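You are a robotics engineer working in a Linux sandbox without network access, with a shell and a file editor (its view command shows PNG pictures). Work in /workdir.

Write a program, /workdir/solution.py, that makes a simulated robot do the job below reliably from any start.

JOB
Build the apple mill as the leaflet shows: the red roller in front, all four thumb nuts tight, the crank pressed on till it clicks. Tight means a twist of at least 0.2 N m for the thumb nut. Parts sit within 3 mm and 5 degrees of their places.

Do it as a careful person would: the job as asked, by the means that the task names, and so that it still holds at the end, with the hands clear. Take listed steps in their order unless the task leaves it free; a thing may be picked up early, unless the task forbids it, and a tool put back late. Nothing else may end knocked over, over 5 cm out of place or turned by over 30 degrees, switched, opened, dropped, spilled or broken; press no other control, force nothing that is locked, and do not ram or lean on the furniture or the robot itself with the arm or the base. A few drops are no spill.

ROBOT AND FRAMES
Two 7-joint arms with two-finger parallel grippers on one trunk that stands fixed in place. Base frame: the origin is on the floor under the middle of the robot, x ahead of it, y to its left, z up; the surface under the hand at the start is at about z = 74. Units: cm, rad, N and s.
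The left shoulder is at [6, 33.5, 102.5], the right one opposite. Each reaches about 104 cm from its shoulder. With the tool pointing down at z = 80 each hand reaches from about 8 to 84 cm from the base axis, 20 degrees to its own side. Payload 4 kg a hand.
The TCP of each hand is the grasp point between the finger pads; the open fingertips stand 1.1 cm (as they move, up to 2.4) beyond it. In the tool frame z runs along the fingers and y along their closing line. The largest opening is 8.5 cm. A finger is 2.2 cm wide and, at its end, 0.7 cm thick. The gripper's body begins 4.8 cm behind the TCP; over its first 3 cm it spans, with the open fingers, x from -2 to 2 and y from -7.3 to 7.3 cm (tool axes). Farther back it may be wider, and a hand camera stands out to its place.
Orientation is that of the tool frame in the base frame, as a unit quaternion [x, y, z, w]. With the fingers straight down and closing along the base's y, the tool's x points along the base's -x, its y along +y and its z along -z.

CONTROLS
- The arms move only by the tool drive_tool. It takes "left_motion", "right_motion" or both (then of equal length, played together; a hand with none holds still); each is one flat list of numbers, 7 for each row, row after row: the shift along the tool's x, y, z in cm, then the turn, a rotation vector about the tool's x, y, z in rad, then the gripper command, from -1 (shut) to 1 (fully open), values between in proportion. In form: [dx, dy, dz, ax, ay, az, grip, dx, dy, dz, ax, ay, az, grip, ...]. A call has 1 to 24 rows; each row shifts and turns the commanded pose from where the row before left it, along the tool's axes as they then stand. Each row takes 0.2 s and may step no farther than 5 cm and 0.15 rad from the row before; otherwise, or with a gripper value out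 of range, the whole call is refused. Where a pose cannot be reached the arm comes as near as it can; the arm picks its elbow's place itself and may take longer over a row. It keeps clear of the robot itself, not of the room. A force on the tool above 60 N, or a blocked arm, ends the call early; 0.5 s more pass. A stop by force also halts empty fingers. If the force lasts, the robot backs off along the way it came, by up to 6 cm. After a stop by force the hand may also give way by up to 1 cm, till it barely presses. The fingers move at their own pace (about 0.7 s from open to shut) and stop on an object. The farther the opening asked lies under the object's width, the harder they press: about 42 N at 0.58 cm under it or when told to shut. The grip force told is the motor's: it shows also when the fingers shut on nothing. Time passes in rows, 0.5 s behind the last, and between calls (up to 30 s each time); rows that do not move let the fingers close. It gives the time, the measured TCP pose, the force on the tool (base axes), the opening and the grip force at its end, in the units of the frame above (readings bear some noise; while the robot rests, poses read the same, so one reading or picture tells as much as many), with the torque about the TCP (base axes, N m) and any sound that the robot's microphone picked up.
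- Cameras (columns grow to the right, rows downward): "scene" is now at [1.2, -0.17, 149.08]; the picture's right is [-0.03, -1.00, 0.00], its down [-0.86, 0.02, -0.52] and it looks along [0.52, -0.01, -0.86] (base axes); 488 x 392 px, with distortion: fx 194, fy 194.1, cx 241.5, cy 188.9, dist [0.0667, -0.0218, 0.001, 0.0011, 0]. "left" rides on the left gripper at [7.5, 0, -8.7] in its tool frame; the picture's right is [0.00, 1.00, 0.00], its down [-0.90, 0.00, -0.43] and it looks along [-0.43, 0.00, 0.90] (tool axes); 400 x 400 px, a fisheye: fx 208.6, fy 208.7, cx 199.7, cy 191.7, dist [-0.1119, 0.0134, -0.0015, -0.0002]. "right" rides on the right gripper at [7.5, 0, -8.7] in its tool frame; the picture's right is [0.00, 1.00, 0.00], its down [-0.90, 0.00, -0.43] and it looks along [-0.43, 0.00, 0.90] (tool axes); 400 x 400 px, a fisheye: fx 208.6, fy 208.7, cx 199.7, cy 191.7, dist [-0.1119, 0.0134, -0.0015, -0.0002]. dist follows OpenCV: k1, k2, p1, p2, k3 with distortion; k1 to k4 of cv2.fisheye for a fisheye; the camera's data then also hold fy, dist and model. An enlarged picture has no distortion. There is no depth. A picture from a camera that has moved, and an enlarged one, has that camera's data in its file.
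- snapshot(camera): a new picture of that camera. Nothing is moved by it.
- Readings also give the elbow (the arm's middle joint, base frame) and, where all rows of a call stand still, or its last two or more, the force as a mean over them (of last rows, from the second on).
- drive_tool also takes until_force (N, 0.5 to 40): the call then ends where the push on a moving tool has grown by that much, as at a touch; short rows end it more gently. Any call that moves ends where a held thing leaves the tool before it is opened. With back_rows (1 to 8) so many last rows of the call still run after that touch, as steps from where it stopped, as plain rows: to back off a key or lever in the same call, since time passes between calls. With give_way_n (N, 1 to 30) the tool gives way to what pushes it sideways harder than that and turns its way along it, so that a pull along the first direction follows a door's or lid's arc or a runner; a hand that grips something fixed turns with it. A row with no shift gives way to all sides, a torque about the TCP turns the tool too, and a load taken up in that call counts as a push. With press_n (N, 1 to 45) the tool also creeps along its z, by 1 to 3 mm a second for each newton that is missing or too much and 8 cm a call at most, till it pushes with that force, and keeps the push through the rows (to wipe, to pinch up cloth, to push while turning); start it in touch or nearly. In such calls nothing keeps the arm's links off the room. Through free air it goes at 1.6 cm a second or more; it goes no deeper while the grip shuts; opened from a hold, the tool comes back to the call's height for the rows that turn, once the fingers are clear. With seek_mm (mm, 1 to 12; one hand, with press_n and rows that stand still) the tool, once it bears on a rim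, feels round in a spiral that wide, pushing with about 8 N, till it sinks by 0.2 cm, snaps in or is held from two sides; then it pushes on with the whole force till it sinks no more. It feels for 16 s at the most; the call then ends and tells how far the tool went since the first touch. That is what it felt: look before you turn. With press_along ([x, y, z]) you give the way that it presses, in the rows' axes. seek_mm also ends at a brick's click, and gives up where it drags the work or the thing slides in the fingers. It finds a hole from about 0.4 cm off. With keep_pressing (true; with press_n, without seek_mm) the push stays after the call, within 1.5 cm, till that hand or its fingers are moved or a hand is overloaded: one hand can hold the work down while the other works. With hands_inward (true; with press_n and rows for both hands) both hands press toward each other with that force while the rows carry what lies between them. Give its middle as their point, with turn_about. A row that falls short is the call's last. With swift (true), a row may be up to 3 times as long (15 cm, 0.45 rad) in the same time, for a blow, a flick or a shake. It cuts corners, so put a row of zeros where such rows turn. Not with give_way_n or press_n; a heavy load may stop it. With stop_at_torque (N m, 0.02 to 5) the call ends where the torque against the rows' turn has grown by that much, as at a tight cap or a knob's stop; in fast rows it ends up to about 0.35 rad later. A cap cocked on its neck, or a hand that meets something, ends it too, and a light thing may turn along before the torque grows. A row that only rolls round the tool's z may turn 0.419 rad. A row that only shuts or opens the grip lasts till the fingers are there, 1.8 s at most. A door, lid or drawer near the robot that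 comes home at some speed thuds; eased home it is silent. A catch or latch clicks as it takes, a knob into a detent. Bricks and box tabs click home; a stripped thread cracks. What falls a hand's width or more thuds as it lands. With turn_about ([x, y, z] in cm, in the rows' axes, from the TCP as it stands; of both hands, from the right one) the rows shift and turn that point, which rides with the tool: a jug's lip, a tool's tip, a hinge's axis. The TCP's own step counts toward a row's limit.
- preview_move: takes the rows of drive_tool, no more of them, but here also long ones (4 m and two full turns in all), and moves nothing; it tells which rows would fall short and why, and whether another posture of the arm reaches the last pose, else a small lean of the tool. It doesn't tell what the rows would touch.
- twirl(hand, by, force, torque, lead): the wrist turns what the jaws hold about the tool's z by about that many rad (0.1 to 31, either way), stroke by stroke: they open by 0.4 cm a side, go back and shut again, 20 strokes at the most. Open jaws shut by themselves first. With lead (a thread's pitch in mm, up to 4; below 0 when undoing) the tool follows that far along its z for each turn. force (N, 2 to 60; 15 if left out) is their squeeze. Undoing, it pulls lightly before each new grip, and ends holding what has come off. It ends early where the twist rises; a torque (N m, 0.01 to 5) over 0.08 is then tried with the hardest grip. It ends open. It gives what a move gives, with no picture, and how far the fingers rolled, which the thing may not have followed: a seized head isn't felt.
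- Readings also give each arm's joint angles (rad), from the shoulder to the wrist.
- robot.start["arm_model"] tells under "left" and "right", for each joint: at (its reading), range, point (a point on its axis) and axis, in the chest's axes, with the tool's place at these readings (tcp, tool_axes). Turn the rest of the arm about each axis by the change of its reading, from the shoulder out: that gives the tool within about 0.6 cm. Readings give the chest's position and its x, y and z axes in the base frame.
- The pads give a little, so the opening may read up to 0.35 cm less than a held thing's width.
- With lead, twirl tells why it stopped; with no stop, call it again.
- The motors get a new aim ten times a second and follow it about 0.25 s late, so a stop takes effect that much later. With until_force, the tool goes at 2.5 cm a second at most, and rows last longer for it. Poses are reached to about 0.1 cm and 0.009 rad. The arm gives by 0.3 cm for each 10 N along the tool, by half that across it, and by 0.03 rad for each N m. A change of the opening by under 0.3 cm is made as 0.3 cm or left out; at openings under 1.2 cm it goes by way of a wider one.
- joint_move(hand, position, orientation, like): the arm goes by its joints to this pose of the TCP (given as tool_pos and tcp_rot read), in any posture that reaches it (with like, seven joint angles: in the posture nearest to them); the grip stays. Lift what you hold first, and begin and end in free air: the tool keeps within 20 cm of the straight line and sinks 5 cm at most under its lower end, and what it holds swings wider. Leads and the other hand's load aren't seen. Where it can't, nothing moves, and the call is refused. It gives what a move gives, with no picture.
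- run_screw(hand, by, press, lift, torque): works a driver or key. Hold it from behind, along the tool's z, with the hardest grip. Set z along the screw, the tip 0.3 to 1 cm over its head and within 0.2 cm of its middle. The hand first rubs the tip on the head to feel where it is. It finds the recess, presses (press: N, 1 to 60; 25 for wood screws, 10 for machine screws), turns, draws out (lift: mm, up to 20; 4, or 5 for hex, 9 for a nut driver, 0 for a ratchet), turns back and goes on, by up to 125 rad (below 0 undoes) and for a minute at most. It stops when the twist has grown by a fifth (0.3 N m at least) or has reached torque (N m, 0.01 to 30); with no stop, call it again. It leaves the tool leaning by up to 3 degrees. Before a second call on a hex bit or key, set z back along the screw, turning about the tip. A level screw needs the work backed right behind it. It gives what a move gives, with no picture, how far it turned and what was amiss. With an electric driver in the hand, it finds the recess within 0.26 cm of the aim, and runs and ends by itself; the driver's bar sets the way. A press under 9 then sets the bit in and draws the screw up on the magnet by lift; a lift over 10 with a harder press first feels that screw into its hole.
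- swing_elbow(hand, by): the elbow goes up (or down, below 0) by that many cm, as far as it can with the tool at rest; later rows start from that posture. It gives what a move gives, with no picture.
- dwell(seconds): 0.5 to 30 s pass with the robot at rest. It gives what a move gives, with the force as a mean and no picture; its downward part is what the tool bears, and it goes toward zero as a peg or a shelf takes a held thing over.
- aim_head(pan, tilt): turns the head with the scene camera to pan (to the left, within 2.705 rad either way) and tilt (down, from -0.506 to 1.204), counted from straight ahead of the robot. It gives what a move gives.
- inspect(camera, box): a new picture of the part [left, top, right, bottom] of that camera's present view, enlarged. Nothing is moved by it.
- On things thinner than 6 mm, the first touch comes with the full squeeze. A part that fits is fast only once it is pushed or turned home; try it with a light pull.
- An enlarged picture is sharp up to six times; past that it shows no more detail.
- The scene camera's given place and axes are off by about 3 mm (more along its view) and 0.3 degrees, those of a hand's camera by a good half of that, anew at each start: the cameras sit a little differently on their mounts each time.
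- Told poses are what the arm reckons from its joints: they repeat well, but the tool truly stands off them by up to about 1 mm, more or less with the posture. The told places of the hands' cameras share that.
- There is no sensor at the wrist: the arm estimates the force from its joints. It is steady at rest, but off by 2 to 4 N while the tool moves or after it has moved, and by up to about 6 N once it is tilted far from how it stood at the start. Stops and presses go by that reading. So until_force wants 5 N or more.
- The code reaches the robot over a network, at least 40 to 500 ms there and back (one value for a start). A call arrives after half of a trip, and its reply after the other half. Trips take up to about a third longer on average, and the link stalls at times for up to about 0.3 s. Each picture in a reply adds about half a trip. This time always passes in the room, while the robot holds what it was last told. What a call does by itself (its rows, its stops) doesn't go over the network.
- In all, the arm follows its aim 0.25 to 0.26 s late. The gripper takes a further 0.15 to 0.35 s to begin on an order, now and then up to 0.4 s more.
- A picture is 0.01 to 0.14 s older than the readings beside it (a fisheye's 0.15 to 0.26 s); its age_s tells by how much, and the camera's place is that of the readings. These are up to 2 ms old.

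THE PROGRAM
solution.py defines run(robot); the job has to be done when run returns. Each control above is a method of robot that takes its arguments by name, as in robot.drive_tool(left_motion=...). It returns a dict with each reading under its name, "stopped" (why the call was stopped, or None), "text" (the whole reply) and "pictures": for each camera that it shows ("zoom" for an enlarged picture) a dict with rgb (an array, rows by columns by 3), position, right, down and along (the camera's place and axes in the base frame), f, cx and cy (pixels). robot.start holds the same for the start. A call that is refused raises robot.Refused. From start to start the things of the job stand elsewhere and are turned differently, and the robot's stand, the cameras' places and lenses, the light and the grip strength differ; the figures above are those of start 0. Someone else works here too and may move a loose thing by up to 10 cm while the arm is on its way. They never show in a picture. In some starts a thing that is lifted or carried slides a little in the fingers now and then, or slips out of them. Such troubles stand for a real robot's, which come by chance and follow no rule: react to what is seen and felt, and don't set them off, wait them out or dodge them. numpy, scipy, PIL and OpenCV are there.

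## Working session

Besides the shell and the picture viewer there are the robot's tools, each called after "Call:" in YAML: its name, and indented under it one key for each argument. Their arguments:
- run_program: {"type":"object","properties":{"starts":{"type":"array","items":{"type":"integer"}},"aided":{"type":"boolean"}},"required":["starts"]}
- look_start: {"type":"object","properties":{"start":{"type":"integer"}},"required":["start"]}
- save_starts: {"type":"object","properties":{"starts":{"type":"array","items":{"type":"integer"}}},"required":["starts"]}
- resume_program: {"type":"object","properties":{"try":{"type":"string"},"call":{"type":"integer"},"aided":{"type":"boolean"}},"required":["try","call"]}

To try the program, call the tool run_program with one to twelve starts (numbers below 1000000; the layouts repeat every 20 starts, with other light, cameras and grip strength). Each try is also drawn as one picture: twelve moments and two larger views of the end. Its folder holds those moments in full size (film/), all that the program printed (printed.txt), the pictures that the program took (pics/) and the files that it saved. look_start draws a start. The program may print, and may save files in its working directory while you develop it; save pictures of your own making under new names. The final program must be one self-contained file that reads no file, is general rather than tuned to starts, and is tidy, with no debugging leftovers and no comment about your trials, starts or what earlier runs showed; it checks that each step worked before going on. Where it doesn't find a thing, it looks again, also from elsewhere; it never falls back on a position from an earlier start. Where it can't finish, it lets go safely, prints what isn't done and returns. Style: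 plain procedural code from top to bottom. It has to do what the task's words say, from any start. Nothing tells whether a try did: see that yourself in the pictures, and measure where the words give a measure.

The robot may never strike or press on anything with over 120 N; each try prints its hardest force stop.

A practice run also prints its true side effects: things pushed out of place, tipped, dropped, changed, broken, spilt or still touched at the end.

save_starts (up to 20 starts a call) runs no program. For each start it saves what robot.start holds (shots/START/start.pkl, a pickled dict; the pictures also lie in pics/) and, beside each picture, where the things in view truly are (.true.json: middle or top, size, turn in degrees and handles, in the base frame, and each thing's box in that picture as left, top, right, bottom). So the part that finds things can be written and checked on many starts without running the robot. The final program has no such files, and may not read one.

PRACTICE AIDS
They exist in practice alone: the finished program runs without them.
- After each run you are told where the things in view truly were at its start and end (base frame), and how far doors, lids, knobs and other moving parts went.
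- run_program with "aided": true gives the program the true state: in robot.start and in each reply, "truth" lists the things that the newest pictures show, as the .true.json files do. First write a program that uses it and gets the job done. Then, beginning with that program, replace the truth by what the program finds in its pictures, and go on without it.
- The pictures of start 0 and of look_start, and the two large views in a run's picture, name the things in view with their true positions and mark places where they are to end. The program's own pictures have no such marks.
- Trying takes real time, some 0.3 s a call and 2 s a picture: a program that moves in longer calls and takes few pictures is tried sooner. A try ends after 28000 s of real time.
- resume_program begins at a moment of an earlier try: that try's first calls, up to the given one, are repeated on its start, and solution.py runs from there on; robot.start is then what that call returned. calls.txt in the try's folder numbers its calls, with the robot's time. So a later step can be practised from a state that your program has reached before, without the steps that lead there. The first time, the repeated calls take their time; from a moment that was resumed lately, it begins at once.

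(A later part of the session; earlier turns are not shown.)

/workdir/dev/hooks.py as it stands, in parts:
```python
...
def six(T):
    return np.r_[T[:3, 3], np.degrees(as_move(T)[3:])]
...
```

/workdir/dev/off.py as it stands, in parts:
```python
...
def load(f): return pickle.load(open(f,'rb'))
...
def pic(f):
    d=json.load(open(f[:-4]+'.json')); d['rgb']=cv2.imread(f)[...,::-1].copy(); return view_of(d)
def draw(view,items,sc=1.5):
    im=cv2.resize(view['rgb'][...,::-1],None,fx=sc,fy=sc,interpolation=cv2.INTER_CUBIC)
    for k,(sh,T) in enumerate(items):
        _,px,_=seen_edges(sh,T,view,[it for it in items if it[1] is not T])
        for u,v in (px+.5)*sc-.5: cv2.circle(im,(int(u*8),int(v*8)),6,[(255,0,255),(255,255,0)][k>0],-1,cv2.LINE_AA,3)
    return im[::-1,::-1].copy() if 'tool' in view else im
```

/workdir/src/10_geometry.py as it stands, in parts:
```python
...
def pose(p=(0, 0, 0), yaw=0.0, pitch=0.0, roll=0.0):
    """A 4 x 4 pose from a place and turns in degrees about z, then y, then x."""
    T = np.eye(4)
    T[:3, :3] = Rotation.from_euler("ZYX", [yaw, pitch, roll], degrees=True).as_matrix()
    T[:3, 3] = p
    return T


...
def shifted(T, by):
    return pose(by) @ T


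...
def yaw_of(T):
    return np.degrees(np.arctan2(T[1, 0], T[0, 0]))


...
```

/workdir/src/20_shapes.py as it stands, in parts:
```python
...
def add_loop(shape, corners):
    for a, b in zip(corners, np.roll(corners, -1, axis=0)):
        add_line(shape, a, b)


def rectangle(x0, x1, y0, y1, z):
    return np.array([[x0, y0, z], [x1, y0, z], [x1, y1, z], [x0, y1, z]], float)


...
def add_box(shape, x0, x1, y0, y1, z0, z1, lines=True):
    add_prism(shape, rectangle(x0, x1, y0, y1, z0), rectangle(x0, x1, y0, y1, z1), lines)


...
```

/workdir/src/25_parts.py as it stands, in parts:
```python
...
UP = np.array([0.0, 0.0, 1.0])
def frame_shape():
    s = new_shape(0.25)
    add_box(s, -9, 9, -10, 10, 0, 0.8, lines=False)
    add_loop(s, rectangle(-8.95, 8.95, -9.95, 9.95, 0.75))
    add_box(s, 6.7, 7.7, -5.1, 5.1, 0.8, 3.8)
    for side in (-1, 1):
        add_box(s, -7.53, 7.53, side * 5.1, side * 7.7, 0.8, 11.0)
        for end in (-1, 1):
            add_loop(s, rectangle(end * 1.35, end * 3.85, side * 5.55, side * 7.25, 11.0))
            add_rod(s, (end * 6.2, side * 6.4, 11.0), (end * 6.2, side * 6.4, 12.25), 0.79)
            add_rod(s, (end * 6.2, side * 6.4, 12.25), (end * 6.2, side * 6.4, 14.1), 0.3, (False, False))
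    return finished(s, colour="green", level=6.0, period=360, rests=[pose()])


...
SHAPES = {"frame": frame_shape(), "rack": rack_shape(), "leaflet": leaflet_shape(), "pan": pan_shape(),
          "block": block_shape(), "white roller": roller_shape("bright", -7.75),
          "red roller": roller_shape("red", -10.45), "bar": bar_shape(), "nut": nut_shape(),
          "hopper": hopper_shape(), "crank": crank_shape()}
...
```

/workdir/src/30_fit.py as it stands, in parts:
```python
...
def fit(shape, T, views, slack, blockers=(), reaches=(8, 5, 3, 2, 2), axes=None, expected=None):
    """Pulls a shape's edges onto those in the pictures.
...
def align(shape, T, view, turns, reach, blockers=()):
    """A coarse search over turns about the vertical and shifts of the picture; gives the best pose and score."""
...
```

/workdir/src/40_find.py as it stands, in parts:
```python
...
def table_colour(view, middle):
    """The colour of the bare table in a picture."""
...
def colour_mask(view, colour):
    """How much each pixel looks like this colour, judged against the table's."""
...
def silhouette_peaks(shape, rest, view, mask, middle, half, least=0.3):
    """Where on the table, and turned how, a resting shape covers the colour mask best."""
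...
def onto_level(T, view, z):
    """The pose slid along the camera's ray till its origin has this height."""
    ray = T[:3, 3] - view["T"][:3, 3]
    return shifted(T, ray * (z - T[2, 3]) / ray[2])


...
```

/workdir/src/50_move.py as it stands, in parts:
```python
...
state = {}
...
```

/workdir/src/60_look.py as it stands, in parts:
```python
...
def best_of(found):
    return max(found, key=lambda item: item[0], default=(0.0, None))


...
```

```bash
cd /workdir && cat dev/hooks.py dev/off.py dev/r2.py dev/build.sh dev/sum.sh dev/t6.py dev/mont.py; ls runs; ls runs/015_start1 | head -80; dev/sum.sh 015_start1 | head -60
```

```text
# ======================= dev hooks (not part of the final program)
import pickle, time, base64, zlib
np.set_printoptions(precision=2, suppress=True, linewidth=170)
DEV = dict(calls=0)
def note(*a):
    print('[%d|%.0f]' % (DEV['calls'], state['reply']['t']), *a, flush=True)
def six(T):
    return np.r_[T[:3, 3], np.degrees(as_move(T)[3:])]
_command = command
def command(name, **k):
    r = _command(name, **k); DEV['calls'] += 1
    extra = [l for l in r['text'].split('\n') if not any(l.startswith(p) for p in ('t:', 'left_', 'right_', 'chest', 'head pan', 'taken', 'left joints', 'right joints', 'truth')) and 'times; it has' not in l]
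    if r['stopped'] or extra: note('   ', name, '|', (' / '.join(extra) or r['stopped']).replace('the force on the tool changed by as much as was asked', 'TOUCH').replace("; the commanded pose now lies on the row's line, as far along as the tool got", '')[:400])
    return r
def show(view, items, name):
    im = view['rgb'][..., ::-1].copy()
    im = cv2.resize(im, None, fx=1.5, fy=1.5, interpolation=cv2.INTER_CUBIC)
    for k, (sh, T) in enumerate(items):
        _, px, _ = seen_edges(sh, T, view, [it for it in items if it[1] is not T])
        for u, v in (px + .5) * 1.5 - .5:
            cv2.circle(im, (int(u * 8), int(v * 8)), 6, [(255, 0, 255), (255, 255, 0)][k > 0], -1, cv2.LINE_AA, 3)
    if 'tool' in view: im = im[::-1, ::-1]
    name = '%03d_%s' % (DEV['calls'], name.replace(' ', ''))
    cv2.imwrite(name + '.jpg', im)
    pickle.dump(dict(view=slim(view), hand=state['busy'], gap=[opening(h) for h in SIDE], items=[([k for k in SHAPES if SHAPES[k] is s][0], T) for s, T in items],
                     world=[dict(t) for t in state['fixed'] + state['built'] + state['loose']]), open(name + '.pkl', 'wb'))
def slim(view):
    return {k: v for k, v in view.items() if k not in ('image', 'blockers')}
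def checkpoint(name):
    s = {k: v for k, v in state.items() if k not in ('robot', 'reply')}
    def bare(v): return dict(slim(v), rgb=np.zeros_like(v['rgb']))
    s['scene'] = bare(s['scene'])
    for h in SIDE: s[h] = dict(s[h], lens=bare(s[h]['lens']))
    open('cp_%03d_%s.bin' % (DEV['calls'], name.replace(' ', '')), 'wb').write(zlib.compress(pickle.dumps((DEV['calls'], s))))
    note('CHECKPOINT', name)
def restore(robot):
    DEV['calls'], s = pickle.loads(zlib.decompress(base64.b64decode(RESUME)))
    state.clear(); state.update(s, robot=robot, reply=robot.start)
RESUME = None
import glob
for f in sorted(glob.glob('/workdir/src/*.py'))+['/workdir/dev/hooks.py']: exec(compile(open(f).read(),f,'exec'))
def note(*a): print(*a)
def load(f): return pickle.load(open(f,'rb'))
def load_cp(f):
    DEV['calls'], s = pickle.loads(zlib.decompress(open(f,'rb').read())); state.clear(); state.update(s)
def dv(f):
    D=load(f); v=view_of(D['view']); v['T']=D['view']['T']
    if 'tool' in v:
        g=D['gap'][0] if D.get('hand','')=='left' else D['gap'][1] if D.get('hand','')=='right' else D['gap'][0]
        v['blockers']=[(gripper_shape(round(max(g,0),1))['sight'],v['tool'])]
    return v,D
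def first(kind): return [t for t in state['loose'] if t['kind'] == kind][0]
import json
def pic(f):
    d=json.load(open(f[:-4]+'.json')); d['rgb']=cv2.imread(f)[...,::-1].copy(); return view_of(d)
def draw(view,items,sc=1.5):
    im=cv2.resize(view['rgb'][...,::-1],None,fx=sc,fy=sc,interpolation=cv2.INTER_CUBIC)
    for k,(sh,T) in enumerate(items):
        _,px,_=seen_edges(sh,T,view,[it for it in items if it[1] is not T])
        for u,v in (px+.5)*sc-.5: cv2.circle(im,(int(u*8),int(v*8)),6,[(255,0,255),(255,255,0)][k>0],-1,cv2.LINE_AA,3)
    return im[::-1,::-1].copy() if 'tool' in view else im
def run(robot):
    if RESUME: restore(robot)
    else: begin(robot); prepare(); checkpoint('ready')
    for kind, at in STEPS[len(state['built']):9]:
        if not install(kind, at): note('GAVE UP', kind); return
        checkpoint(kind)
#!/bin/bash
# build.sh [extra dev files... | checkpoint.bin] : concatenates src into solution.py
cd /workdir
python3 - "$@" <<'PY'
import glob,sys,base64
parts=[open(f).read().strip('\n') for f in sorted(glob.glob('src/*.py'))]
out='\n\n\n'.join(parts)+'\n'
for f in sys.argv[1:]:
    out+='\nRESUME = %r\n'%base64.b64encode(open(f,'rb').read()) if f.endswith('.bin') else '\n'+open(f).read()
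open('solution.py','w').write(out)
compile(out,'solution.py','exec')
print(len(out.split('\n')),'lines')
PY
#!/bin/bash
# sum.sh run... : the telling lines of tries
for r in "$@"; do echo "== $r"; grep -E 'MISHAP|GAVE|Error|error|File "sol|placed|seek|aside|out of reach|left the tool|frame \[.*\{|sound|heard|twirl|click|not done|Not done' /workdir/runs/$r/printed.txt | cut -c1-${W:-150}; done
# survey regression on the tiles of finished runs
exec(open('/workdir/dev/off.py').read())
import sys,time
NM={'pulp pan':'pan','bearing block':'block','drive roller':'red roller','idle roller':'white roller','clamp bar':'bar','apple hopper':'hopper','thumb nut':'nut','mill crank':'crank','mill leaflet':'leaflet'}
def truth(s):
    T={}
    for c in ('scene','left','right'):
        for t in json.load(open(f'/workdir/shots/{s%20}/pics/000_{c}.true.json'))['things']: T[(t['name'],tuple(t['centre']))]=t
    return [dict(t,kind=NM[t['name']]) for t in T.values()]
if __name__=='__main__':
  for run in sys.argv[1:]:
    s=int(run.split('start')[1]); load_cp(glob.glob(f'/workdir/runs/{run}/cp_*ready.bin')[0]); tr=truth(s)
    files=sorted(glob.glob(f'/workdir/runs/{run}/pics/*zoom.png'))[2:8]; views=[]
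    for f,(x,y) in zip(files,[(x,y) for x in (-11,19) for y in (-40,0,40)]):
        v=pic(f); v['T']=shifted(v['T'],state['scene shift']); views.append(dict(v,middle=carry(mill(),(x,y,0)),half=(20,26),table=table_colour(v,mill()[:3,3])))
    state['loose']=[t for t in state['loose'] if 'roller' in t['kind']]
    t0=time.time(); line=[]
    for kind in WANTED:
        if missing(kind)<=0: continue
        found=sorted([i for v in views for i in detect(kind,v,v['middle'],v['half'],obstacles())],key=lambda i:-i[0]); kept=[]
        for sc,T in found:
            th=dict(kind=kind,T=T)
            if is_new(th) and all(norm(middle_of(th)-middle_of(k))>2 for _,k in kept): kept.append((sc,th))
        out=[]
        for sc,th in kept[:WANTED[kind]+2]:
            d=min(norm(middle_of(th)[:2]-t['centre'][:2]) for t in tr if t['kind']==kind)
            out.append(f"{sc:.2f}"+('' if d<.7 else f'({d:.1f})' if d<3 else 'X')+('' if th['T'][2,2]>.9 else '~'))
        state['loose']+=[th for sc,th in kept[:WANTED[kind]] if sc>.4]
        line.append(kind+' '+' '.join(out))
    print(run,' | '.join(line),f'{time.time()-t0:.0f}s')
import sys,cv2,numpy as np,glob,os
# usage: mont.py out cols scale rot files...
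out,cols,sc,rot=sys.argv[1],int(sys.argv[2]),float(sys.argv[3]),int(sys.argv[4])
ims=[]
for f in sys.argv[5:]:
    im=cv2.imread(f)
    if rot: im=im[::-1,::-1].copy()
    im=cv2.resize(im,None,fx=sc,fy=sc,interpolation=cv2.INTER_CUBIC if sc>1 else cv2.INTER_AREA)
    cv2.putText(im,os.path.basename(f)[:-4],(3,14),0,0.5,(0,255,255),1)
    ims.append(im)
H=max(i.shape[0] for i in ims);W=max(i.shape[1] for i in ims)
rows=(len(ims)+cols-1)//cols
o=np.zeros((rows*H,cols*W,3),np.uint8)
for k,i in enumerate(ims): o[k//cols*H:k//cols*H+i.shape[0],k%cols*W:k%cols*W+i.shape[1]]=i
cv2.imwrite(out,o)
002_start1
003_start0
004_start0
005_start0
006_start0
007_start0
007_start1
007_start2
007_start3
007_start4
007_start5
007_start6
007_start7
007_start8
007_start9
008_start24
008_start28
009_start0
010_start0
011_start0
012_start0
013_start0
014_start1
014_start7
015_start1
015_start7
calls.txt
film
film.png
pics
printed.txt
solution.py
== 015_start1
[21|46]     swing_elbow | right hand out of reach, approached as far as the arm can: row 1
  File "solution.py", line 1478, in run
  File "solution.py", line 1382, in prepare
  File "solution.py", line 948, in calibrate
```

View /workdir/start0/pics/000_scene.png

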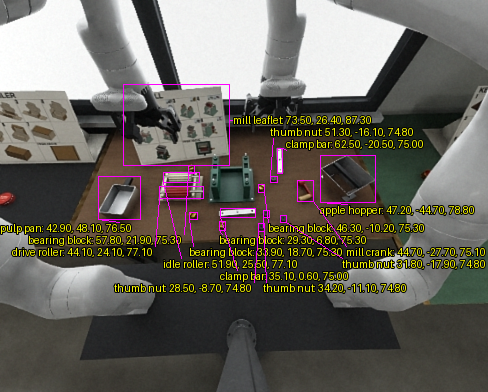

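```bash
cd /workdir && cat runs/015_start1/printed.txt | head -60; ls runs/015_start1/pics; cat runs/015_start1/calls.txt | cut -c1-160 | head -40; grep -n "frame\|mill" shots/1/pics/000_scene.true.json | head; python3 -c "
import json
d=json.load(open('/workdir/shots/1/pics/000_scene.true.json'))
for t in d['things']: print(t)
print([k for k in d])"
```

```text
[13|11] found hopper 0.69 [ 56.31 -41.31  73.38   0.     0.01  87.62]
[13|11] found pan 0.9 [ 42.12  35.5   73.4   -0.    -0.   -66.16]
[13|11] found crank 0.74 [ 40.21 -39.35  74.68   1.36   2.68 -53.82]
[13|11] found bar 0.73 [ 60.7  -13.68  73.39  -0.     0.   111.38]
[13|11] found bar 0.71 [ 45.53 -24.83  73.39   0.    -0.     2.86]
[13|11] found block 0.79 [ 26.1   -4.16  73.39   0.     0.   -12.01]
[13|11] found block 0.64 [47.12  4.25 73.39 -0.    0.   32.42]
[13|11] found block 0.61 [ 32.51 -15.71  73.39   0.    -0.    21.85]
[13|11] found block 0.59 [ 27.62  17.88  73.4    0.     0.   -26.42]
[13|11] found nut 0.79 [ 40.56 -30.51  73.39   0.     0.     0.01]
[13|11] found nut 0.77 [ 33.08 -30.88  73.39   0.     0.     0.01]
[13|11] found nut 0.76 [ 31.07 -20.89  73.39   0.     0.     0.01]
[13|11] found nut 0.7 [ 26.31 -27.32  73.39   0.     0.     0.01]
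[21|46]     swing_elbow | right hand out of reach, approached as far as the arm can: row 1
Traceback (most recent call last):
  File "solution.py", line 1478, in run
    else: begin(robot); prepare(); checkpoint('ready')
                        ~~~~~~~^^
  File "solution.py", line 1382, in prepare
    calibrate(hand)
    ~~~~~~~~~^^^^^^
  File "solution.py", line 948, in calibrate
    raise Mishap("the " + hand + " hand's camera did not show the frame")
<run_path>.Mishap: the right hand's camera did not show the frame
000_left.json
000_left.png
000_right.json
000_right.png
000_scene.json
000_scene.png
005_scene.json
005_scene.png
006_zoom.json
006_zoom.png
007_zoom.json
007_zoom.png
008_zoom.json
008_zoom.png
009_zoom.json
009_zoom.png
010_zoom.json
010_zoom.png
011_zoom.json
011_zoom.png
012_zoom.json
012_zoom.png
013_zoom.json
013_zoom.png
014_zoom.json
014_zoom.png
018_zoom.json
018_zoom.png
021_zoom.json
021_zoom.png
026_zoom.json
026_zoom.png
030_zoom.json
030_zoom.png
033_zoom.json
033_zoom.png
1 4.8 s drive_tool
2 9.5 s drive_tool
3 10.6 s aim_head
4 10.7 s snapshot
5 10.8 s inspect
6 12.0 s inspect
7 12.8 s inspect
8 12.9 s inspect
9 13.0 s inspect
10 13.1 s inspect
11 13.2 s inspect
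12 13.3 s inspect
13 13.5 s inspect
14 34.6 s drive_tool
15 35.3 s drive_tool
16 35.4 s inspect
17 38.6 s drive_tool
18 39.3 s drive_tool
19 39.4 s inspect
20 43.2 s drive_tool
21 46.2 s swing_elbow
22 47.0 s drive_tool
23 47.3 s inspect
24 51.0 s drive_tool
25 51.8 s drive_tool
26 51.9 s inspect
27 55.0 s drive_tool
28 55.8 s drive_tool
29 55.9 s inspect
1:{"time_s": 0.0, "things": [{"name": "pulp pan", "centre": [41.1, 37.7, 76.5], "size": [9.6, 17.5, 5.0], "yaw": -156.0, "tilt": 0, "foot_top_z": [74.0, 79.0], "box": [137, 168, 184, 200]}, {"name": "bearing block", "centre": [47.2, 4.4, 75.3], "size": [1.6, 2.4, 2.6], "yaw": 123.0, "tilt": 0, "foot_top_z": [74.0, 76.6], "box": [235, 175, 241, 182]}, {"name": "bearing block", "centre": [26.1, -4.1, 75.3], "size": [1.6, 2.4, 2.6], "yaw": -102.0, "tilt": 0, "foot_top_z": [74.0, 76.6], "box": [253, 220, 259, 228]}, {"name": "bearing block", "centre": [32.6, -15.7, 75.3], "size": [1.6, 2.4, 2.6], "yaw": 112.0, "tilt": 0, "foot_top_z": [74.0, 76.6], "box": [280, 206, 287, 214]}, {"name": "bearing block", "centre": [27.6, 17.9, 75.3], "size": [1.6, 2.4, 2.6], "yaw": 65.0, "tilt": 0, "foot_top_z": [74.0, 76.6], "box": [197, 213, 205, 222]}, {"name": "drive roller", "centre": [39.1, 14.2, 77.1], "size": [4.6, 4.6, 18.3], "yaw": -180.0, "tilt": 90, "foot_top_z": [74.4, 79.8], "box": [192, 186, 235, 197]}, {"name": "idle roller", "centre": [46.9, 15.5, 77.1], "size": [4.6, 4.6, 15.6], "yaw": 0.0, "tilt": 90, "foot_top_z": [74.4, 79.8], "box": [195, 170, 230, 182]}, {"name": "clamp bar", "centre": [60.7, -13.5, 75.0], "size": [2.2, 15.0, 2.1], "yaw": -158.0, "tilt": 0, "foot_top_z": [74.0, 76.1], "box": [260, 151, 291, 164]}, {"name": "clamp bar", "centre": [45.6, -24.7, 75.0], "size": [2.2, 15.0, 2.1], "yaw": -87.0, "tilt": 0, "foot_top_z":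 [74.0, 76.1], "box": [296, 171, 307, 200]}, {"name": "apple hopper", "centre": [56.4, -41.2, 78.8], "size": [15.5, 14.4, 9.6], "yaw": -2.0, "tilt": 0, "foot_top_z": [74.0, 83.6], "box": [325, 141, 366, 182]}, {"name": "thumb nut", "centre": [40.7, -30.4, 74.8], "size": [2.7, 2.7, 1.7], "yaw": -79.0, "tilt": 0, "foot_top_z": [74.0, 75.7], "box": [313, 191, 320, 198]}, {"name": "thumb nut", "centre": [26.4, -27.3, 74.8], "size": [2.7, 2.7, 1.7], "yaw": -60.0, "tilt": 0, "foot_top_z": [74.0, 75.7], "box": [310, 223, 318, 230]}, {"name": "thumb nut", "centre": [31.1, -20.8, 74.8], "size": [2.7, 2.7, 1.7], "yaw": -56.0, "tilt": 0, "foot_top_z": [74.0, 75.7], "box": [293, 211, 300, 218]}, {"name": "thumb nut", "centre": [33.2, -30.8, 74.8], "size": [2.7, 2.7, 1.7], "yaw": 119.0, "tilt": 0, "foot_top_z": [74.0, 75.7], "box": [316, 208, 325, 214]}, {"name": "mill crank", "centre": [40.0, -43.8, 75.1], "size": [9.3, 2.6, 6.0], "yaw": -53.0, "tilt": 90, "foot_top_z": [73.6, 76.7], "box": [336, 187, 362, 202]}, {"name": "mill leaflet", "centre": [65.3, 17.9, 87.3], "size": [42.0, 19.3, 26.5], "yaw": -91.0, "tilt": 0, "foot_top_z": [74.0, 100.5], "box": [153, 91, 259, 166]}]}
{'name': 'pulp pan', 'centre': [41.1, 37.7, 76.5], 'size': [9.6, 17.5, 5.0], 'yaw': -156.0, 'tilt': 0, 'foot_top_z': [74.0, 79.0], 'box': [137, 168, 184, 200]}
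{'name': 'bearing block', 'centre': [47.2, 4.4, 75.3], 'size': [1.6, 2.4, 2.6], 'yaw': 123.0, 'tilt': 0, 'foot_top_z': [74.0, 76.6], 'box': [235, 175, 241, 182]}
{'name': 'bearing block', 'centre': [26.1, -4.1, 75.3], 'size': [1.6, 2.4, 2.6], 'yaw': -102.0, 'tilt': 0, 'foot_top_z': [74.0, 76.6], 'box': [253, 220, 259, 228]}
{'name': 'bearing block', 'centre': [32.6, -15.7, 75.3], 'size': [1.6, 2.4, 2.6], 'yaw': 112.0, 'tilt': 0, 'foot_top_z': [74.0, 76.6], 'box': [280, 206, 287, 214]}
{'name': 'bearing block', 'centre': [27.6, 17.9, 75.3], 'size': [1.6, 2.4, 2.6], 'yaw': 65.0, 'tilt': 0, 'foot_top_z': [74.0, 76.6], 'box': [197, 213, 205, 222]}
{'name': 'drive roller', 'centre': [39.1, 14.2, 77.1], 'size': [4.6, 4.6, 18.3], 'yaw': -180.0, 'tilt': 90, 'foot_top_z': [74.4, 79.8], 'box': [192, 186, 235, 197]}
{'name': 'idle roller', 'centre': [46.9, 15.5, 77.1], 'size': [4.6, 4.6, 15.6], 'yaw': 0.0, 'tilt': 90, 'foot_top_z': [74.4, 79.8], 'box': [195, 170, 230, 182]}
{'name': 'clamp bar', 'centre': [60.7, -13.5, 75.0], 'size': [2.2, 15.0, 2.1], 'yaw': -158.0, 'tilt': 0, 'foot_top_z': [74.0, 76.1], 'box': [260, 151, 291, 164]}
{'name': 'clamp bar', 'centre': [45.6, -24.7, 75.0], 'size': [2.2, 15.0, 2.1], 'yaw': -87.0, 'tilt': 0, 'foot_top_z': [74.0, 76.1], 'box': [296, 171, 307, 200]}
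{'name': 'apple hopper', 'centre': [56.4, -41.2, 78.8], 'size': [15.5, 14.4, 9.6], 'yaw': -2.0, 'tilt': 0, 'foot_top_z': [74.0, 83.6], 'box': [325, 141, 366, 182]}
{'name': 'thumb nut', 'centre': [40.7, -30.4, 74.8], 'size': [2.7, 2.7, 1.7], 'yaw': -79.0, 'tilt': 0, 'foot_top_z': [74.0, 75.7], 'box': [313, 191, 320, 198]}
{'name': 'thumb nut', 'centre': [26.4, -27.3, 74.8], 'size': [2.7, 2.7, 1.7], 'yaw': -60.0, 'tilt': 0, 'foot_top_z': [74.0, 75.7], 'box': [310, 223, 318, 230]}
{'name': 'thumb nut', 'centre': [31.1, -20.8, 74.8], 'size': [2.7, 2.7, 1.7], 'yaw': -56.0, 'tilt': 0, 'foot_top_z': [74.0, 75.7], 'box': [293, 211, 300, 218]}
{'name': 'thumb nut', 'centre': [33.2, -30.8, 74.8], 'size': [2.7, 2.7, 1.7], 'yaw': 119.0, 'tilt': 0, 'foot_top_z': [74.0, 75.7], 'box': [316, 208, 325, 214]}
{'name': 'mill crank', 'centre': [40.0, -43.8, 75.1], 'size': [9.3, 2.6, 6.0], 'yaw': -53.0, 'tilt': 90, 'foot_top_z': [73.6, 76.7], 'box': [336, 187, 362, 202]}
{'name': 'mill leaflet', 'centre': [65.3, 17.9, 87.3], 'size': [42.0, 19.3, 26.5], 'yaw': -91.0, 'tilt': 0, 'foot_top_z': [74.0, 100.5], 'box': [153, 91, 259, 166]}
['time_s', 'things']
```

```bash
cd /workdir && cat > dev/t7.py <<'E'
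exec(open('/workdir/dev/off.py').read())
R='/workdir/runs/015_start1/pics/'
sh=SHAPES['frame']
state['table']=74.0
v=pic(R+'006_zoom.png')
wide=pic(R+'005_scene.png'); middle=np.array([50.,0,74]); wide['table']=table_colour(wide,middle)
ims=[]
for rough in silhouette_peaks(sh,pose(),wide,colour_mask(wide,'green'),middle,(25,35),0.1)[:1]:
    print(six(rough))
    T,sc=align(sh,rough,v,np.arange(0,360,4)-yaw_of(rough),36); T=onto_level(T,v,74); print(six(T),sc)
    T,e,n=fit(sh,T,[v],(2,2,.3,1e-3,1e-3,.1)); print(six(T),e,n)
    ims.append(draw(v,[(sh,T)],1.2))
M=T
for k in ('018','021','026','030','033'):
    v=pic(R+k+'_zoom.png')
    T,sc=align(sh,M,v,(-1,0,1),21); print(k,v['f'],six(T),sc)
    T,e,n=fit(sh,T,[v],(1,1,1,.03,.03,.03)); print('  ',six(T),e,n)
    ims.append(draw(v,[(sh,T)],1.2))
H=max(i.shape[0] for i in ims);W=max(i.shape[1] for i in ims)
o=np.zeros((2*H,3*W,3),np.uint8)
for k,i in enumerate(ims): o[k//3*H:k//3*H+i.shape[0],k%3*W:k%3*W+i.shape[1]]=i
cv2.imwrite('/tmp/a.jpg',o)
E
python3 dev/t7.py
```

```text
[ 45.  -7.  74.   0.   0. 180.]
[43.66 -7.07 74.    0.    0.    0.  ] 0.68082374
[43.96 -7.1  73.39  0.02  0.   -0.11] 0.8763112425804138 1045
018 652.3 [45.22 -7.06 73.94  0.02  0.   -0.11] 0.45125833
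   [45.31 -7.03 74.33 -0.1  -1.01  0.44] 0.39205729961395264 1001
021 513.2 [43.96 -7.38 73.46  0.02  0.    0.89] 0.41991705
   [43.9  -7.16 73.7   0.96  0.43  0.53] 0.3627616763114929 880
026 789.5 [43.96 -7.03 73.39  0.02  0.   -0.11] 0.43844447
   [43.93 -6.91 74.32 -0.15  0.38  0.18] 0.6545974612236023 954
030 515.9 [44.18 -7.03 73.41  0.02  0.    0.89] 0.39987352
   [44.04 -7.61 74.06 -2.78 -0.04  0.22] 0.49509313702583313 1008
033 361.8 [44.08 -7.04 73.38  0.02  0.   -0.11] 0.41767833
   [43.97 -6.93 74.33 -0.34  0.24  0.2 ] 0.5776174068450928 1023
```

View /tmp/a.jpg

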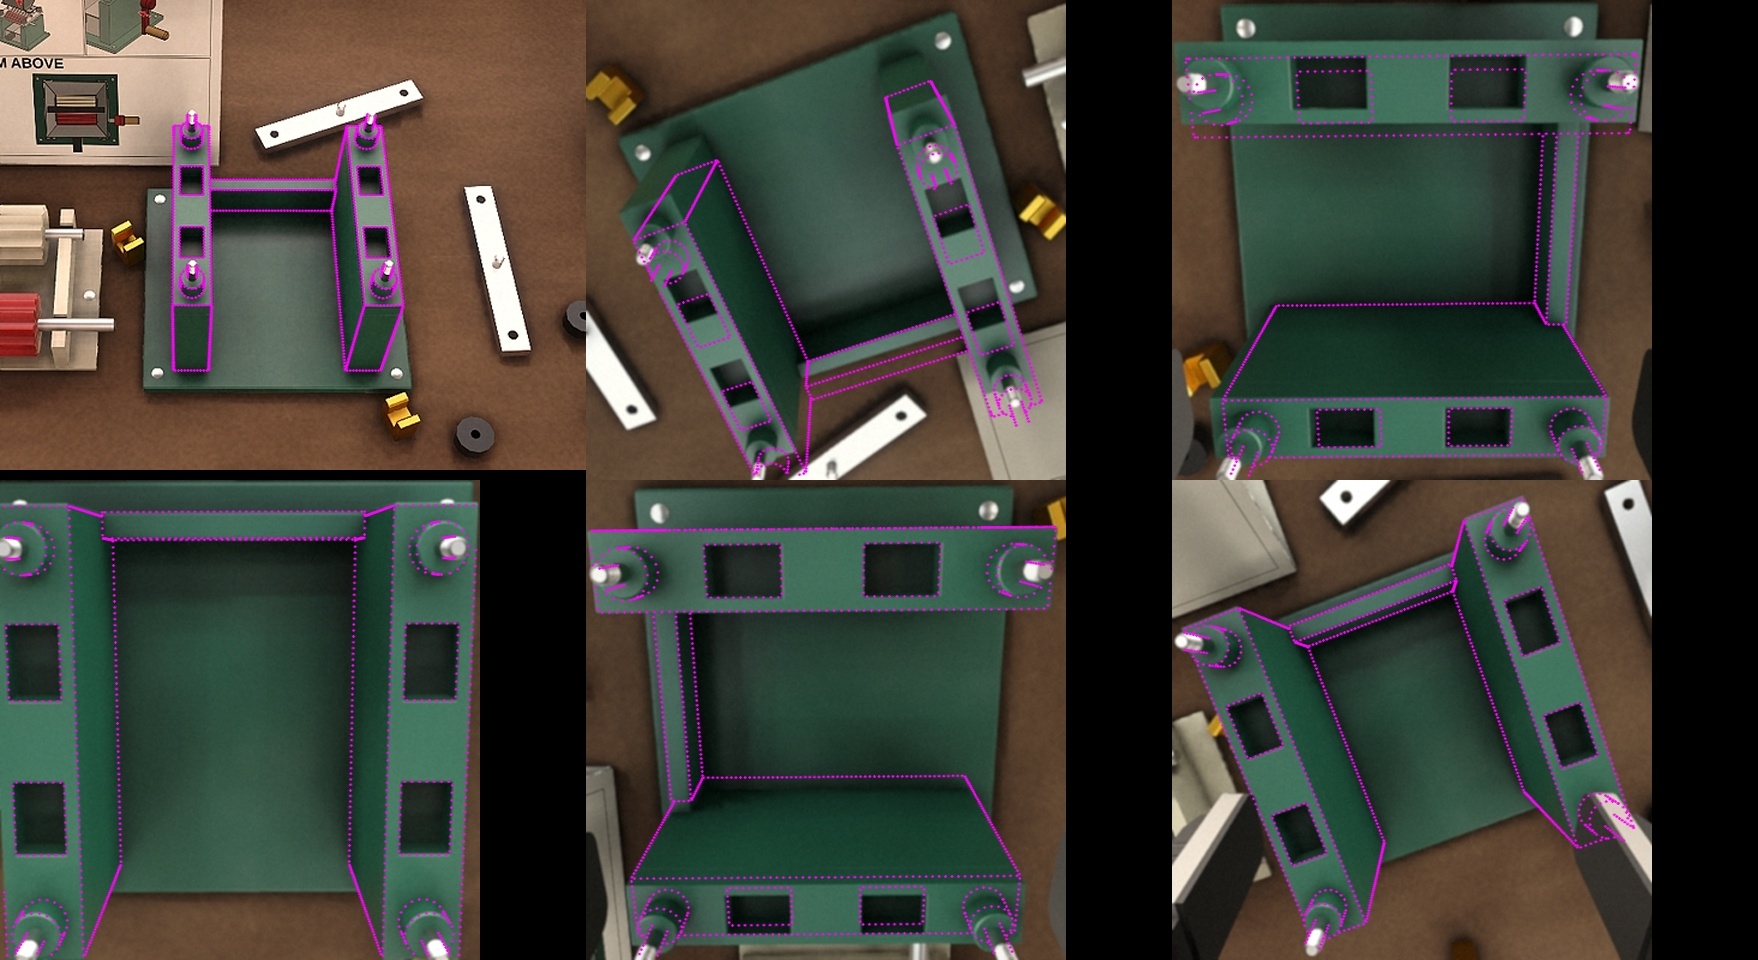

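```bash
cd /workdir && python3 - <<'E'
import re
p='src/25_parts.py'; s=open(p).read()
s=s.replace("""    add_box(s, -9, 9, -10, 10, 0, 0.8, lines=False)
    add_loop(s, rectangle(-8.95, 8.95, -9.95, 9.95, 0.75))
""","""    add_box(s, -8.97, 8.97, -9.97, 9.97, 0, 0.78, lines=False)
    add_loop(s, rectangle(-8.97, 8.97, -9.97, 9.97, 0.78))
""")
open(p,'w').write(s)
E
cat > dev/t7.py <<'E'
exec(open('/workdir/dev/off.py').read())
R='/workdir/runs/015_start1/pics/'
sh=SHAPES['frame']
state['table']=74.0
v=pic(R+'006_zoom.png')
wide=pic(R+'005_scene.png'); middle=np.array([50.,0,74]); wide['table']=table_colour(wide,middle)
ims=[]
for rough in silhouette_peaks(sh,pose(),wide,colour_mask(wide,'green'),middle,(25,35),0.1)[:1]:
    print(six(rough))
    T,sc=align(sh,rough,v,np.arange(0,360,4)-yaw_of(rough),36); T=onto_level(T,v,74); print(six(T),sc)
    T,e,n=fit(sh,T,[v],(2,2,.3,1e-3,1e-3,.1)); print(six(T),e,n)
    ims.append(draw(v,[(sh,T)],1.2))
M=T
for k in ('018','021','026','030','033'):
    v=pic(R+k+'_zoom.png'); res=[]
    for dz in (-1,-.5,0,.5,1):
        T,sc=align(sh,shifted(M,dz*UP),v,(-1,0,1),21)
        T,e,n=fit(sh,T,[v],(1,1,1,.03,.03,.03)); print(k,dz,round(sc,2),six(T),round(e,2),n); res.append((e,T))
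    ims.append(draw(v,[(sh,best_of(res)[1])],1.2))
H=max(i.shape[0] for i in ims);W=max(i.shape[1] for i in ims)
o=np.zeros((2*H,3*W,3),np.uint8)
for k,i in enumerate(ims): o[k//3*H:k//3*H+i.shape[0],k%3*W:k%3*W+i.shape[1]]=i
cv2.imwrite('/tmp/a.jpg',o)
E
python3 dev/t7.py
```

```text
[ 45.  -7.  74.   0.   0. 180.]
[43.65 -7.07 74.    0.    0.    0.  ] 0.6881399
[43.96 -7.1  73.37  0.01  0.   -0.12] 0.8858687877655029 1234
018 -1 0.4 [43.45 -6.92 73.01  0.45  1.11  0.2 ] 0.38 1201
018 -0.5 0.47 [43.45 -6.92 73.01  0.46  1.15  0.19] 0.39 1201
018 0 0.47 [43.65 -7.04 74.35 -0.1   0.26  0.18] 0.72 1203
018 0.5 0.57 [43.65 -7.04 74.35 -0.1   0.27  0.18] 0.72 1203
018 1 0.66 [43.65 -7.04 74.35 -0.1   0.27  0.18] 0.72 1203
021 -1 0.33 [44.23 -6.63 72.6   0.76 -0.64  0.19] 0.26 1014
021 -0.5 0.34 [43.87 -6.52 73.93  1.87 -0.18  0.27] 0.47 992
021 0 0.4 [43.79 -6.87 74.34  0.13  0.19  0.18] 0.74 1002
021 0.5 0.53 [43.79 -6.86 74.34  0.17  0.2   0.17] 0.74 1013
021 1 0.68 [43.79 -6.86 74.34  0.17  0.19  0.17] 0.74 1012
026 -1 0.33 [43.93 -7.23 73.36 -0.88  0.6   0.14] 0.36 1162
026 -0.5 0.37 [43.99 -6.9  74.32 -0.13  0.11  0.19] 0.62 1004
026 0 0.43 [43.94 -6.9  74.32 -0.15  0.34  0.18] 0.63 1019
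026 0.5 0.5 [43.94 -6.9  74.32 -0.15  0.34  0.18] 0.63 1020
026 1 0.61 [43.94 -6.9  74.32 -0.14  0.34  0.18] 0.63 1020
030 -1 0.28 [44.47 -5.81 72.57  1.21 -0.78  0.45] 0.24 1064
030 -0.5 0.34 [44.2  -6.53 73.51  0.35 -0.07  0.14] 0.33 1057
030 0 0.39 [44.   -7.13 74.35 -0.36  0.16  0.25] 0.72 1051
030 0.5 0.45 [44.   -7.13 74.35 -0.36  0.16  0.24] 0.72 1051
030 1 0.67 [44.   -7.13 74.35 -0.36  0.15  0.24] 0.72 1051
033 -1 0.32 [44.41 -7.16 72.6   0.49 -0.96  0.64] 0.26 1126
033 -0.5 0.36 [44.14 -7.1  73.67 -0.23 -0.47  0.84] 0.38 1123
033 0 0.41 [44.02 -6.88 74.33 -0.07 -0.05  0.21] 0.68 1119
033 0.5 0.47 [44.02 -6.88 74.33 -0.06 -0.05  0.21] 0.68 1119
033 1 0.64 [44.02 -6.88 74.34 -0.06 -0.05  0.21] 0.68 1119
```

View /tmp/a.jpg

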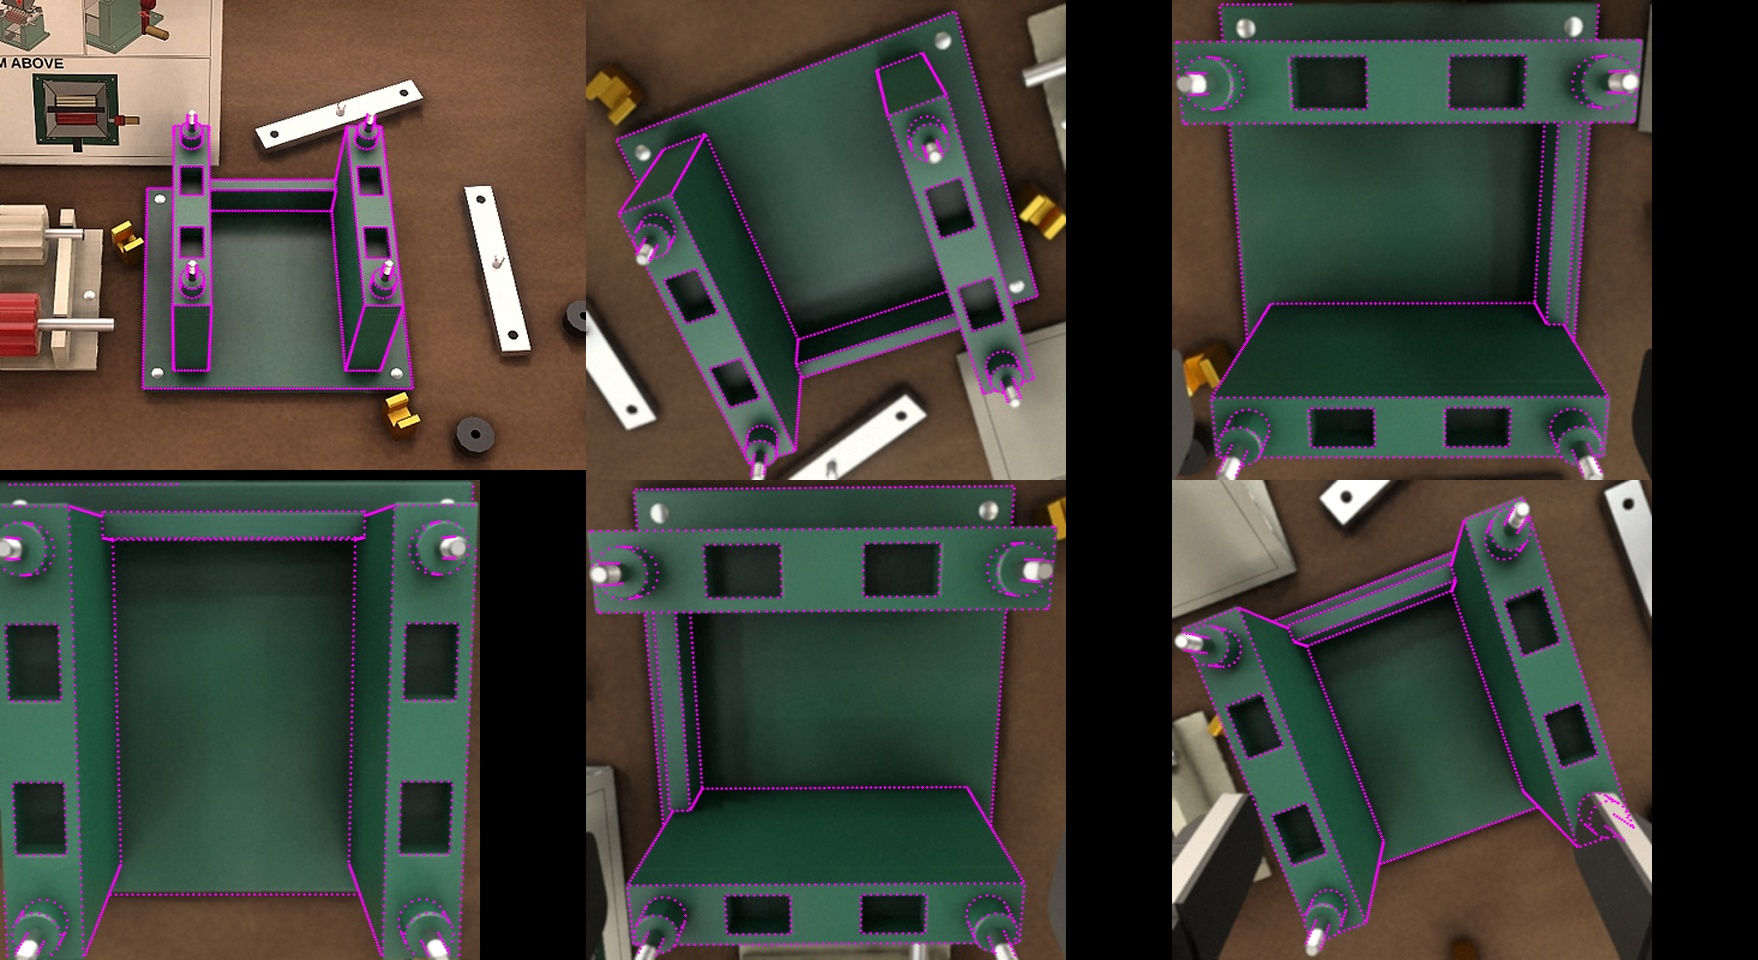

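```bash
cd /workdir && ls runs/00[2-6]*/ | head -100; ls runs/015_start7/*.jpg | head -80; cat dev/r1.py | head -40; ls *.png *.jpg 2>/dev/null
```

```text
runs/002_start1/:
pics

runs/003_start0/:
calls.txt
film
film.png
frame.pkl
frame.png
hopper.pkl
hopper.png
l.pkl
l.png
leaf.pkl
leaf.png
lz.pkl
lz.png
pan.pkl
pan.png
pics
printed.txt
rollers.pkl
rollers.png
scene.pkl
scene.png
solution.py

runs/004_start0/:
b0.pkl
b0.png
bar.pkl
bar.png
c_side.pkl
c_side.png
c_side2.pkl
c_side2.png
c_top.pkl
c_top.png
calls.txt
f_front.pkl
f_front.png
f_left.pkl
f_left.png
f_right.pkl
f_right.png
f_top.pkl
f_top.png
film
film.png
h_side.pkl
h_side.png
h_side2.pkl
h_side2.png
h_top.pkl
h_top.png
l.pkl
l.png
n0.pkl
n0.png
p_side.pkl
p_side.png
p_top.pkl
p_top.png
panel0.pkl
panel0.png
panel1.pkl
panel1.png
panel2.pkl
panel2.png
panel3.pkl
panel3.png
panel4.pkl
panel4.png
panel5.pkl
panel5.png
panel6.pkl
panel6.png
panel7.pkl
panel7.png
panel8.pkl
panel8.png
panel9.pkl
panel9.png
pics
printed.txt
r_end.pkl
r_end.png
r_end2.pkl
r_end2.png
r_front.pkl
r_front.png
r_top.pkl
r_top.png
solution.py

runs/005_start0/:
cal_left0.pkl
cal_left0.png
cal_left1.pkl
cal_left1.png
runs/015_start7/049_lookpan.jpg
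runs/015_start7/057_heldpan.jpg
runs/015_start7/062_heldpan.jpg
runs/015_start7/071_placedpan.jpg
runs/015_start7/075_lookblock.jpg
runs/015_start7/082_heldblock.jpg
runs/015_start7/088_placedblock.jpg
runs/015_start7/094_lookblock.jpg
runs/015_start7/102_heldblock.jpg
runs/015_start7/107_heldblock.jpg
runs/015_start7/114_placedblock.jpg
runs/015_start7/119_lookblock.jpg
runs/015_start7/126_heldblock.jpg
runs/015_start7/132_placedblock.jpg
runs/015_start7/135_lookblock.jpg
runs/015_start7/142_heldblock.jpg
runs/015_start7/145_heldblock.jpg
runs/015_start7/151_placedblock.jpg
runs/015_start7/158_lookwhiteroller.jpg
runs/015_start7/165_heldwhiteroller.jpg
runs/015_start7/168_heldwhiteroller.jpg
runs/015_start7/174_placedwhiteroller.jpg
runs/015_start7/177_lookredroller.jpg
runs/015_start7/185_heldredroller.jpg
runs/015_start7/192_placedredroller.jpg
runs/015_start7/200_lookbar.jpg
runs/015_start7/207_heldbar.jpg
runs/015_start7/212_heldbar.jpg
runs/015_start7/218_placedbar.jpg
runs/015_start7/221_over.jpg
runs/015_start7/224_over.jpg
runs/015_start7/227_over.jpg
runs/015_start7/230_over.jpg
runs/015_start7/233_over.jpg
runs/015_start7/236_over.jpg
runs/015_start7/239_over.jpg
runs/015_start7/242_over.jpg
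runs/015_start7/245_over.jpg
def prepare():
    for h in SIDE: park(h)
    state['mill'] = find_frame()
    state['fixed'].append(dict(kind='frame', T=state['mill']))
    L = find_leaflet(); state['fixed'].append(dict(kind='leaflet', T=L))
    note('leaflet', carry(L, (9.55, 0, 0)), round(yaw_of(L) - 90, 1))
    survey()
    for h in ('right', 'left'):
        take_over(h); calibrate(h); note(h, six(state[h]['mill']), six(state[h]['correction']), state[h]['table'])
    note({k: missing(k) for k in WANTED if missing(k)})
    checkpoint('surveyed')
def first(kind): return [t for t in state['loose'] if t['kind'] == kind][0]
def run(robot):
    restore(robot) if RESUME else (begin(robot), prepare())
    thing = first('pan'); place = pose((0.1, 0, 0.8))
    plan = pick_up(thing, grips_for(thing), [mill() @ place]); hand = plan['hand']
    line_up(hand, shifted(place, (-4, 0, 12)))
    line_up(hand, shifted(place, (-4, 0, 11)))
    go(hand, tool_for(hand, shifted(place, (-4, 0, 0.4))), 1.0, until_force=8.0); note(six(part_at(hand)))
    go(hand, tool_for(hand, shifted(place, (0.6, 0, 0.3))), 0.3, until_force=6.0); note(six(part_at(hand)), force(hand))
    go(hand, shifted(tool(hand), (-0.05, 0, -1.0)), 0.15, until_force=6.0); note(six(part_at(hand)), force(hand))
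    let_go(hand, plan['width'], place); check_place(hand)
    checkpoint('pan')
    for x, y in ((2.6, 6.4), (2.6, -6.4), (-2.6, 6.4), (-2.6, -6.4)):
        thing = first('block'); place = pose((x, y, 9.65))
        plan = pick_up(thing, grips_for(thing), [mill() @ T for T in twins('block', place)], ); hand = plan['hand']
        place = nearest_twin('block', place, inv(mill()) @ plan['goal'])
        put_down(hand, place, 2.0)
        let_go(hand, plan['width'], place); check_place(hand)
        checkpoint('block')
```

```bash
cd /workdir/runs/004_start0 && python3 ../../dev/mont.py /tmp/a.jpg 4 1.0 0 panel7.png panel8.png panel9.png lz.png r_end.png r_end2.png c_side.png c_side2.png 2>/dev/null || python3 ../../dev/mont.py /tmp/a.jpg 4 1.0 0 panel6.png panel7.png panel8.png panel9.png r_end.png r_end2.png c_side.png c_side2.png
```

```text
(no output)
```

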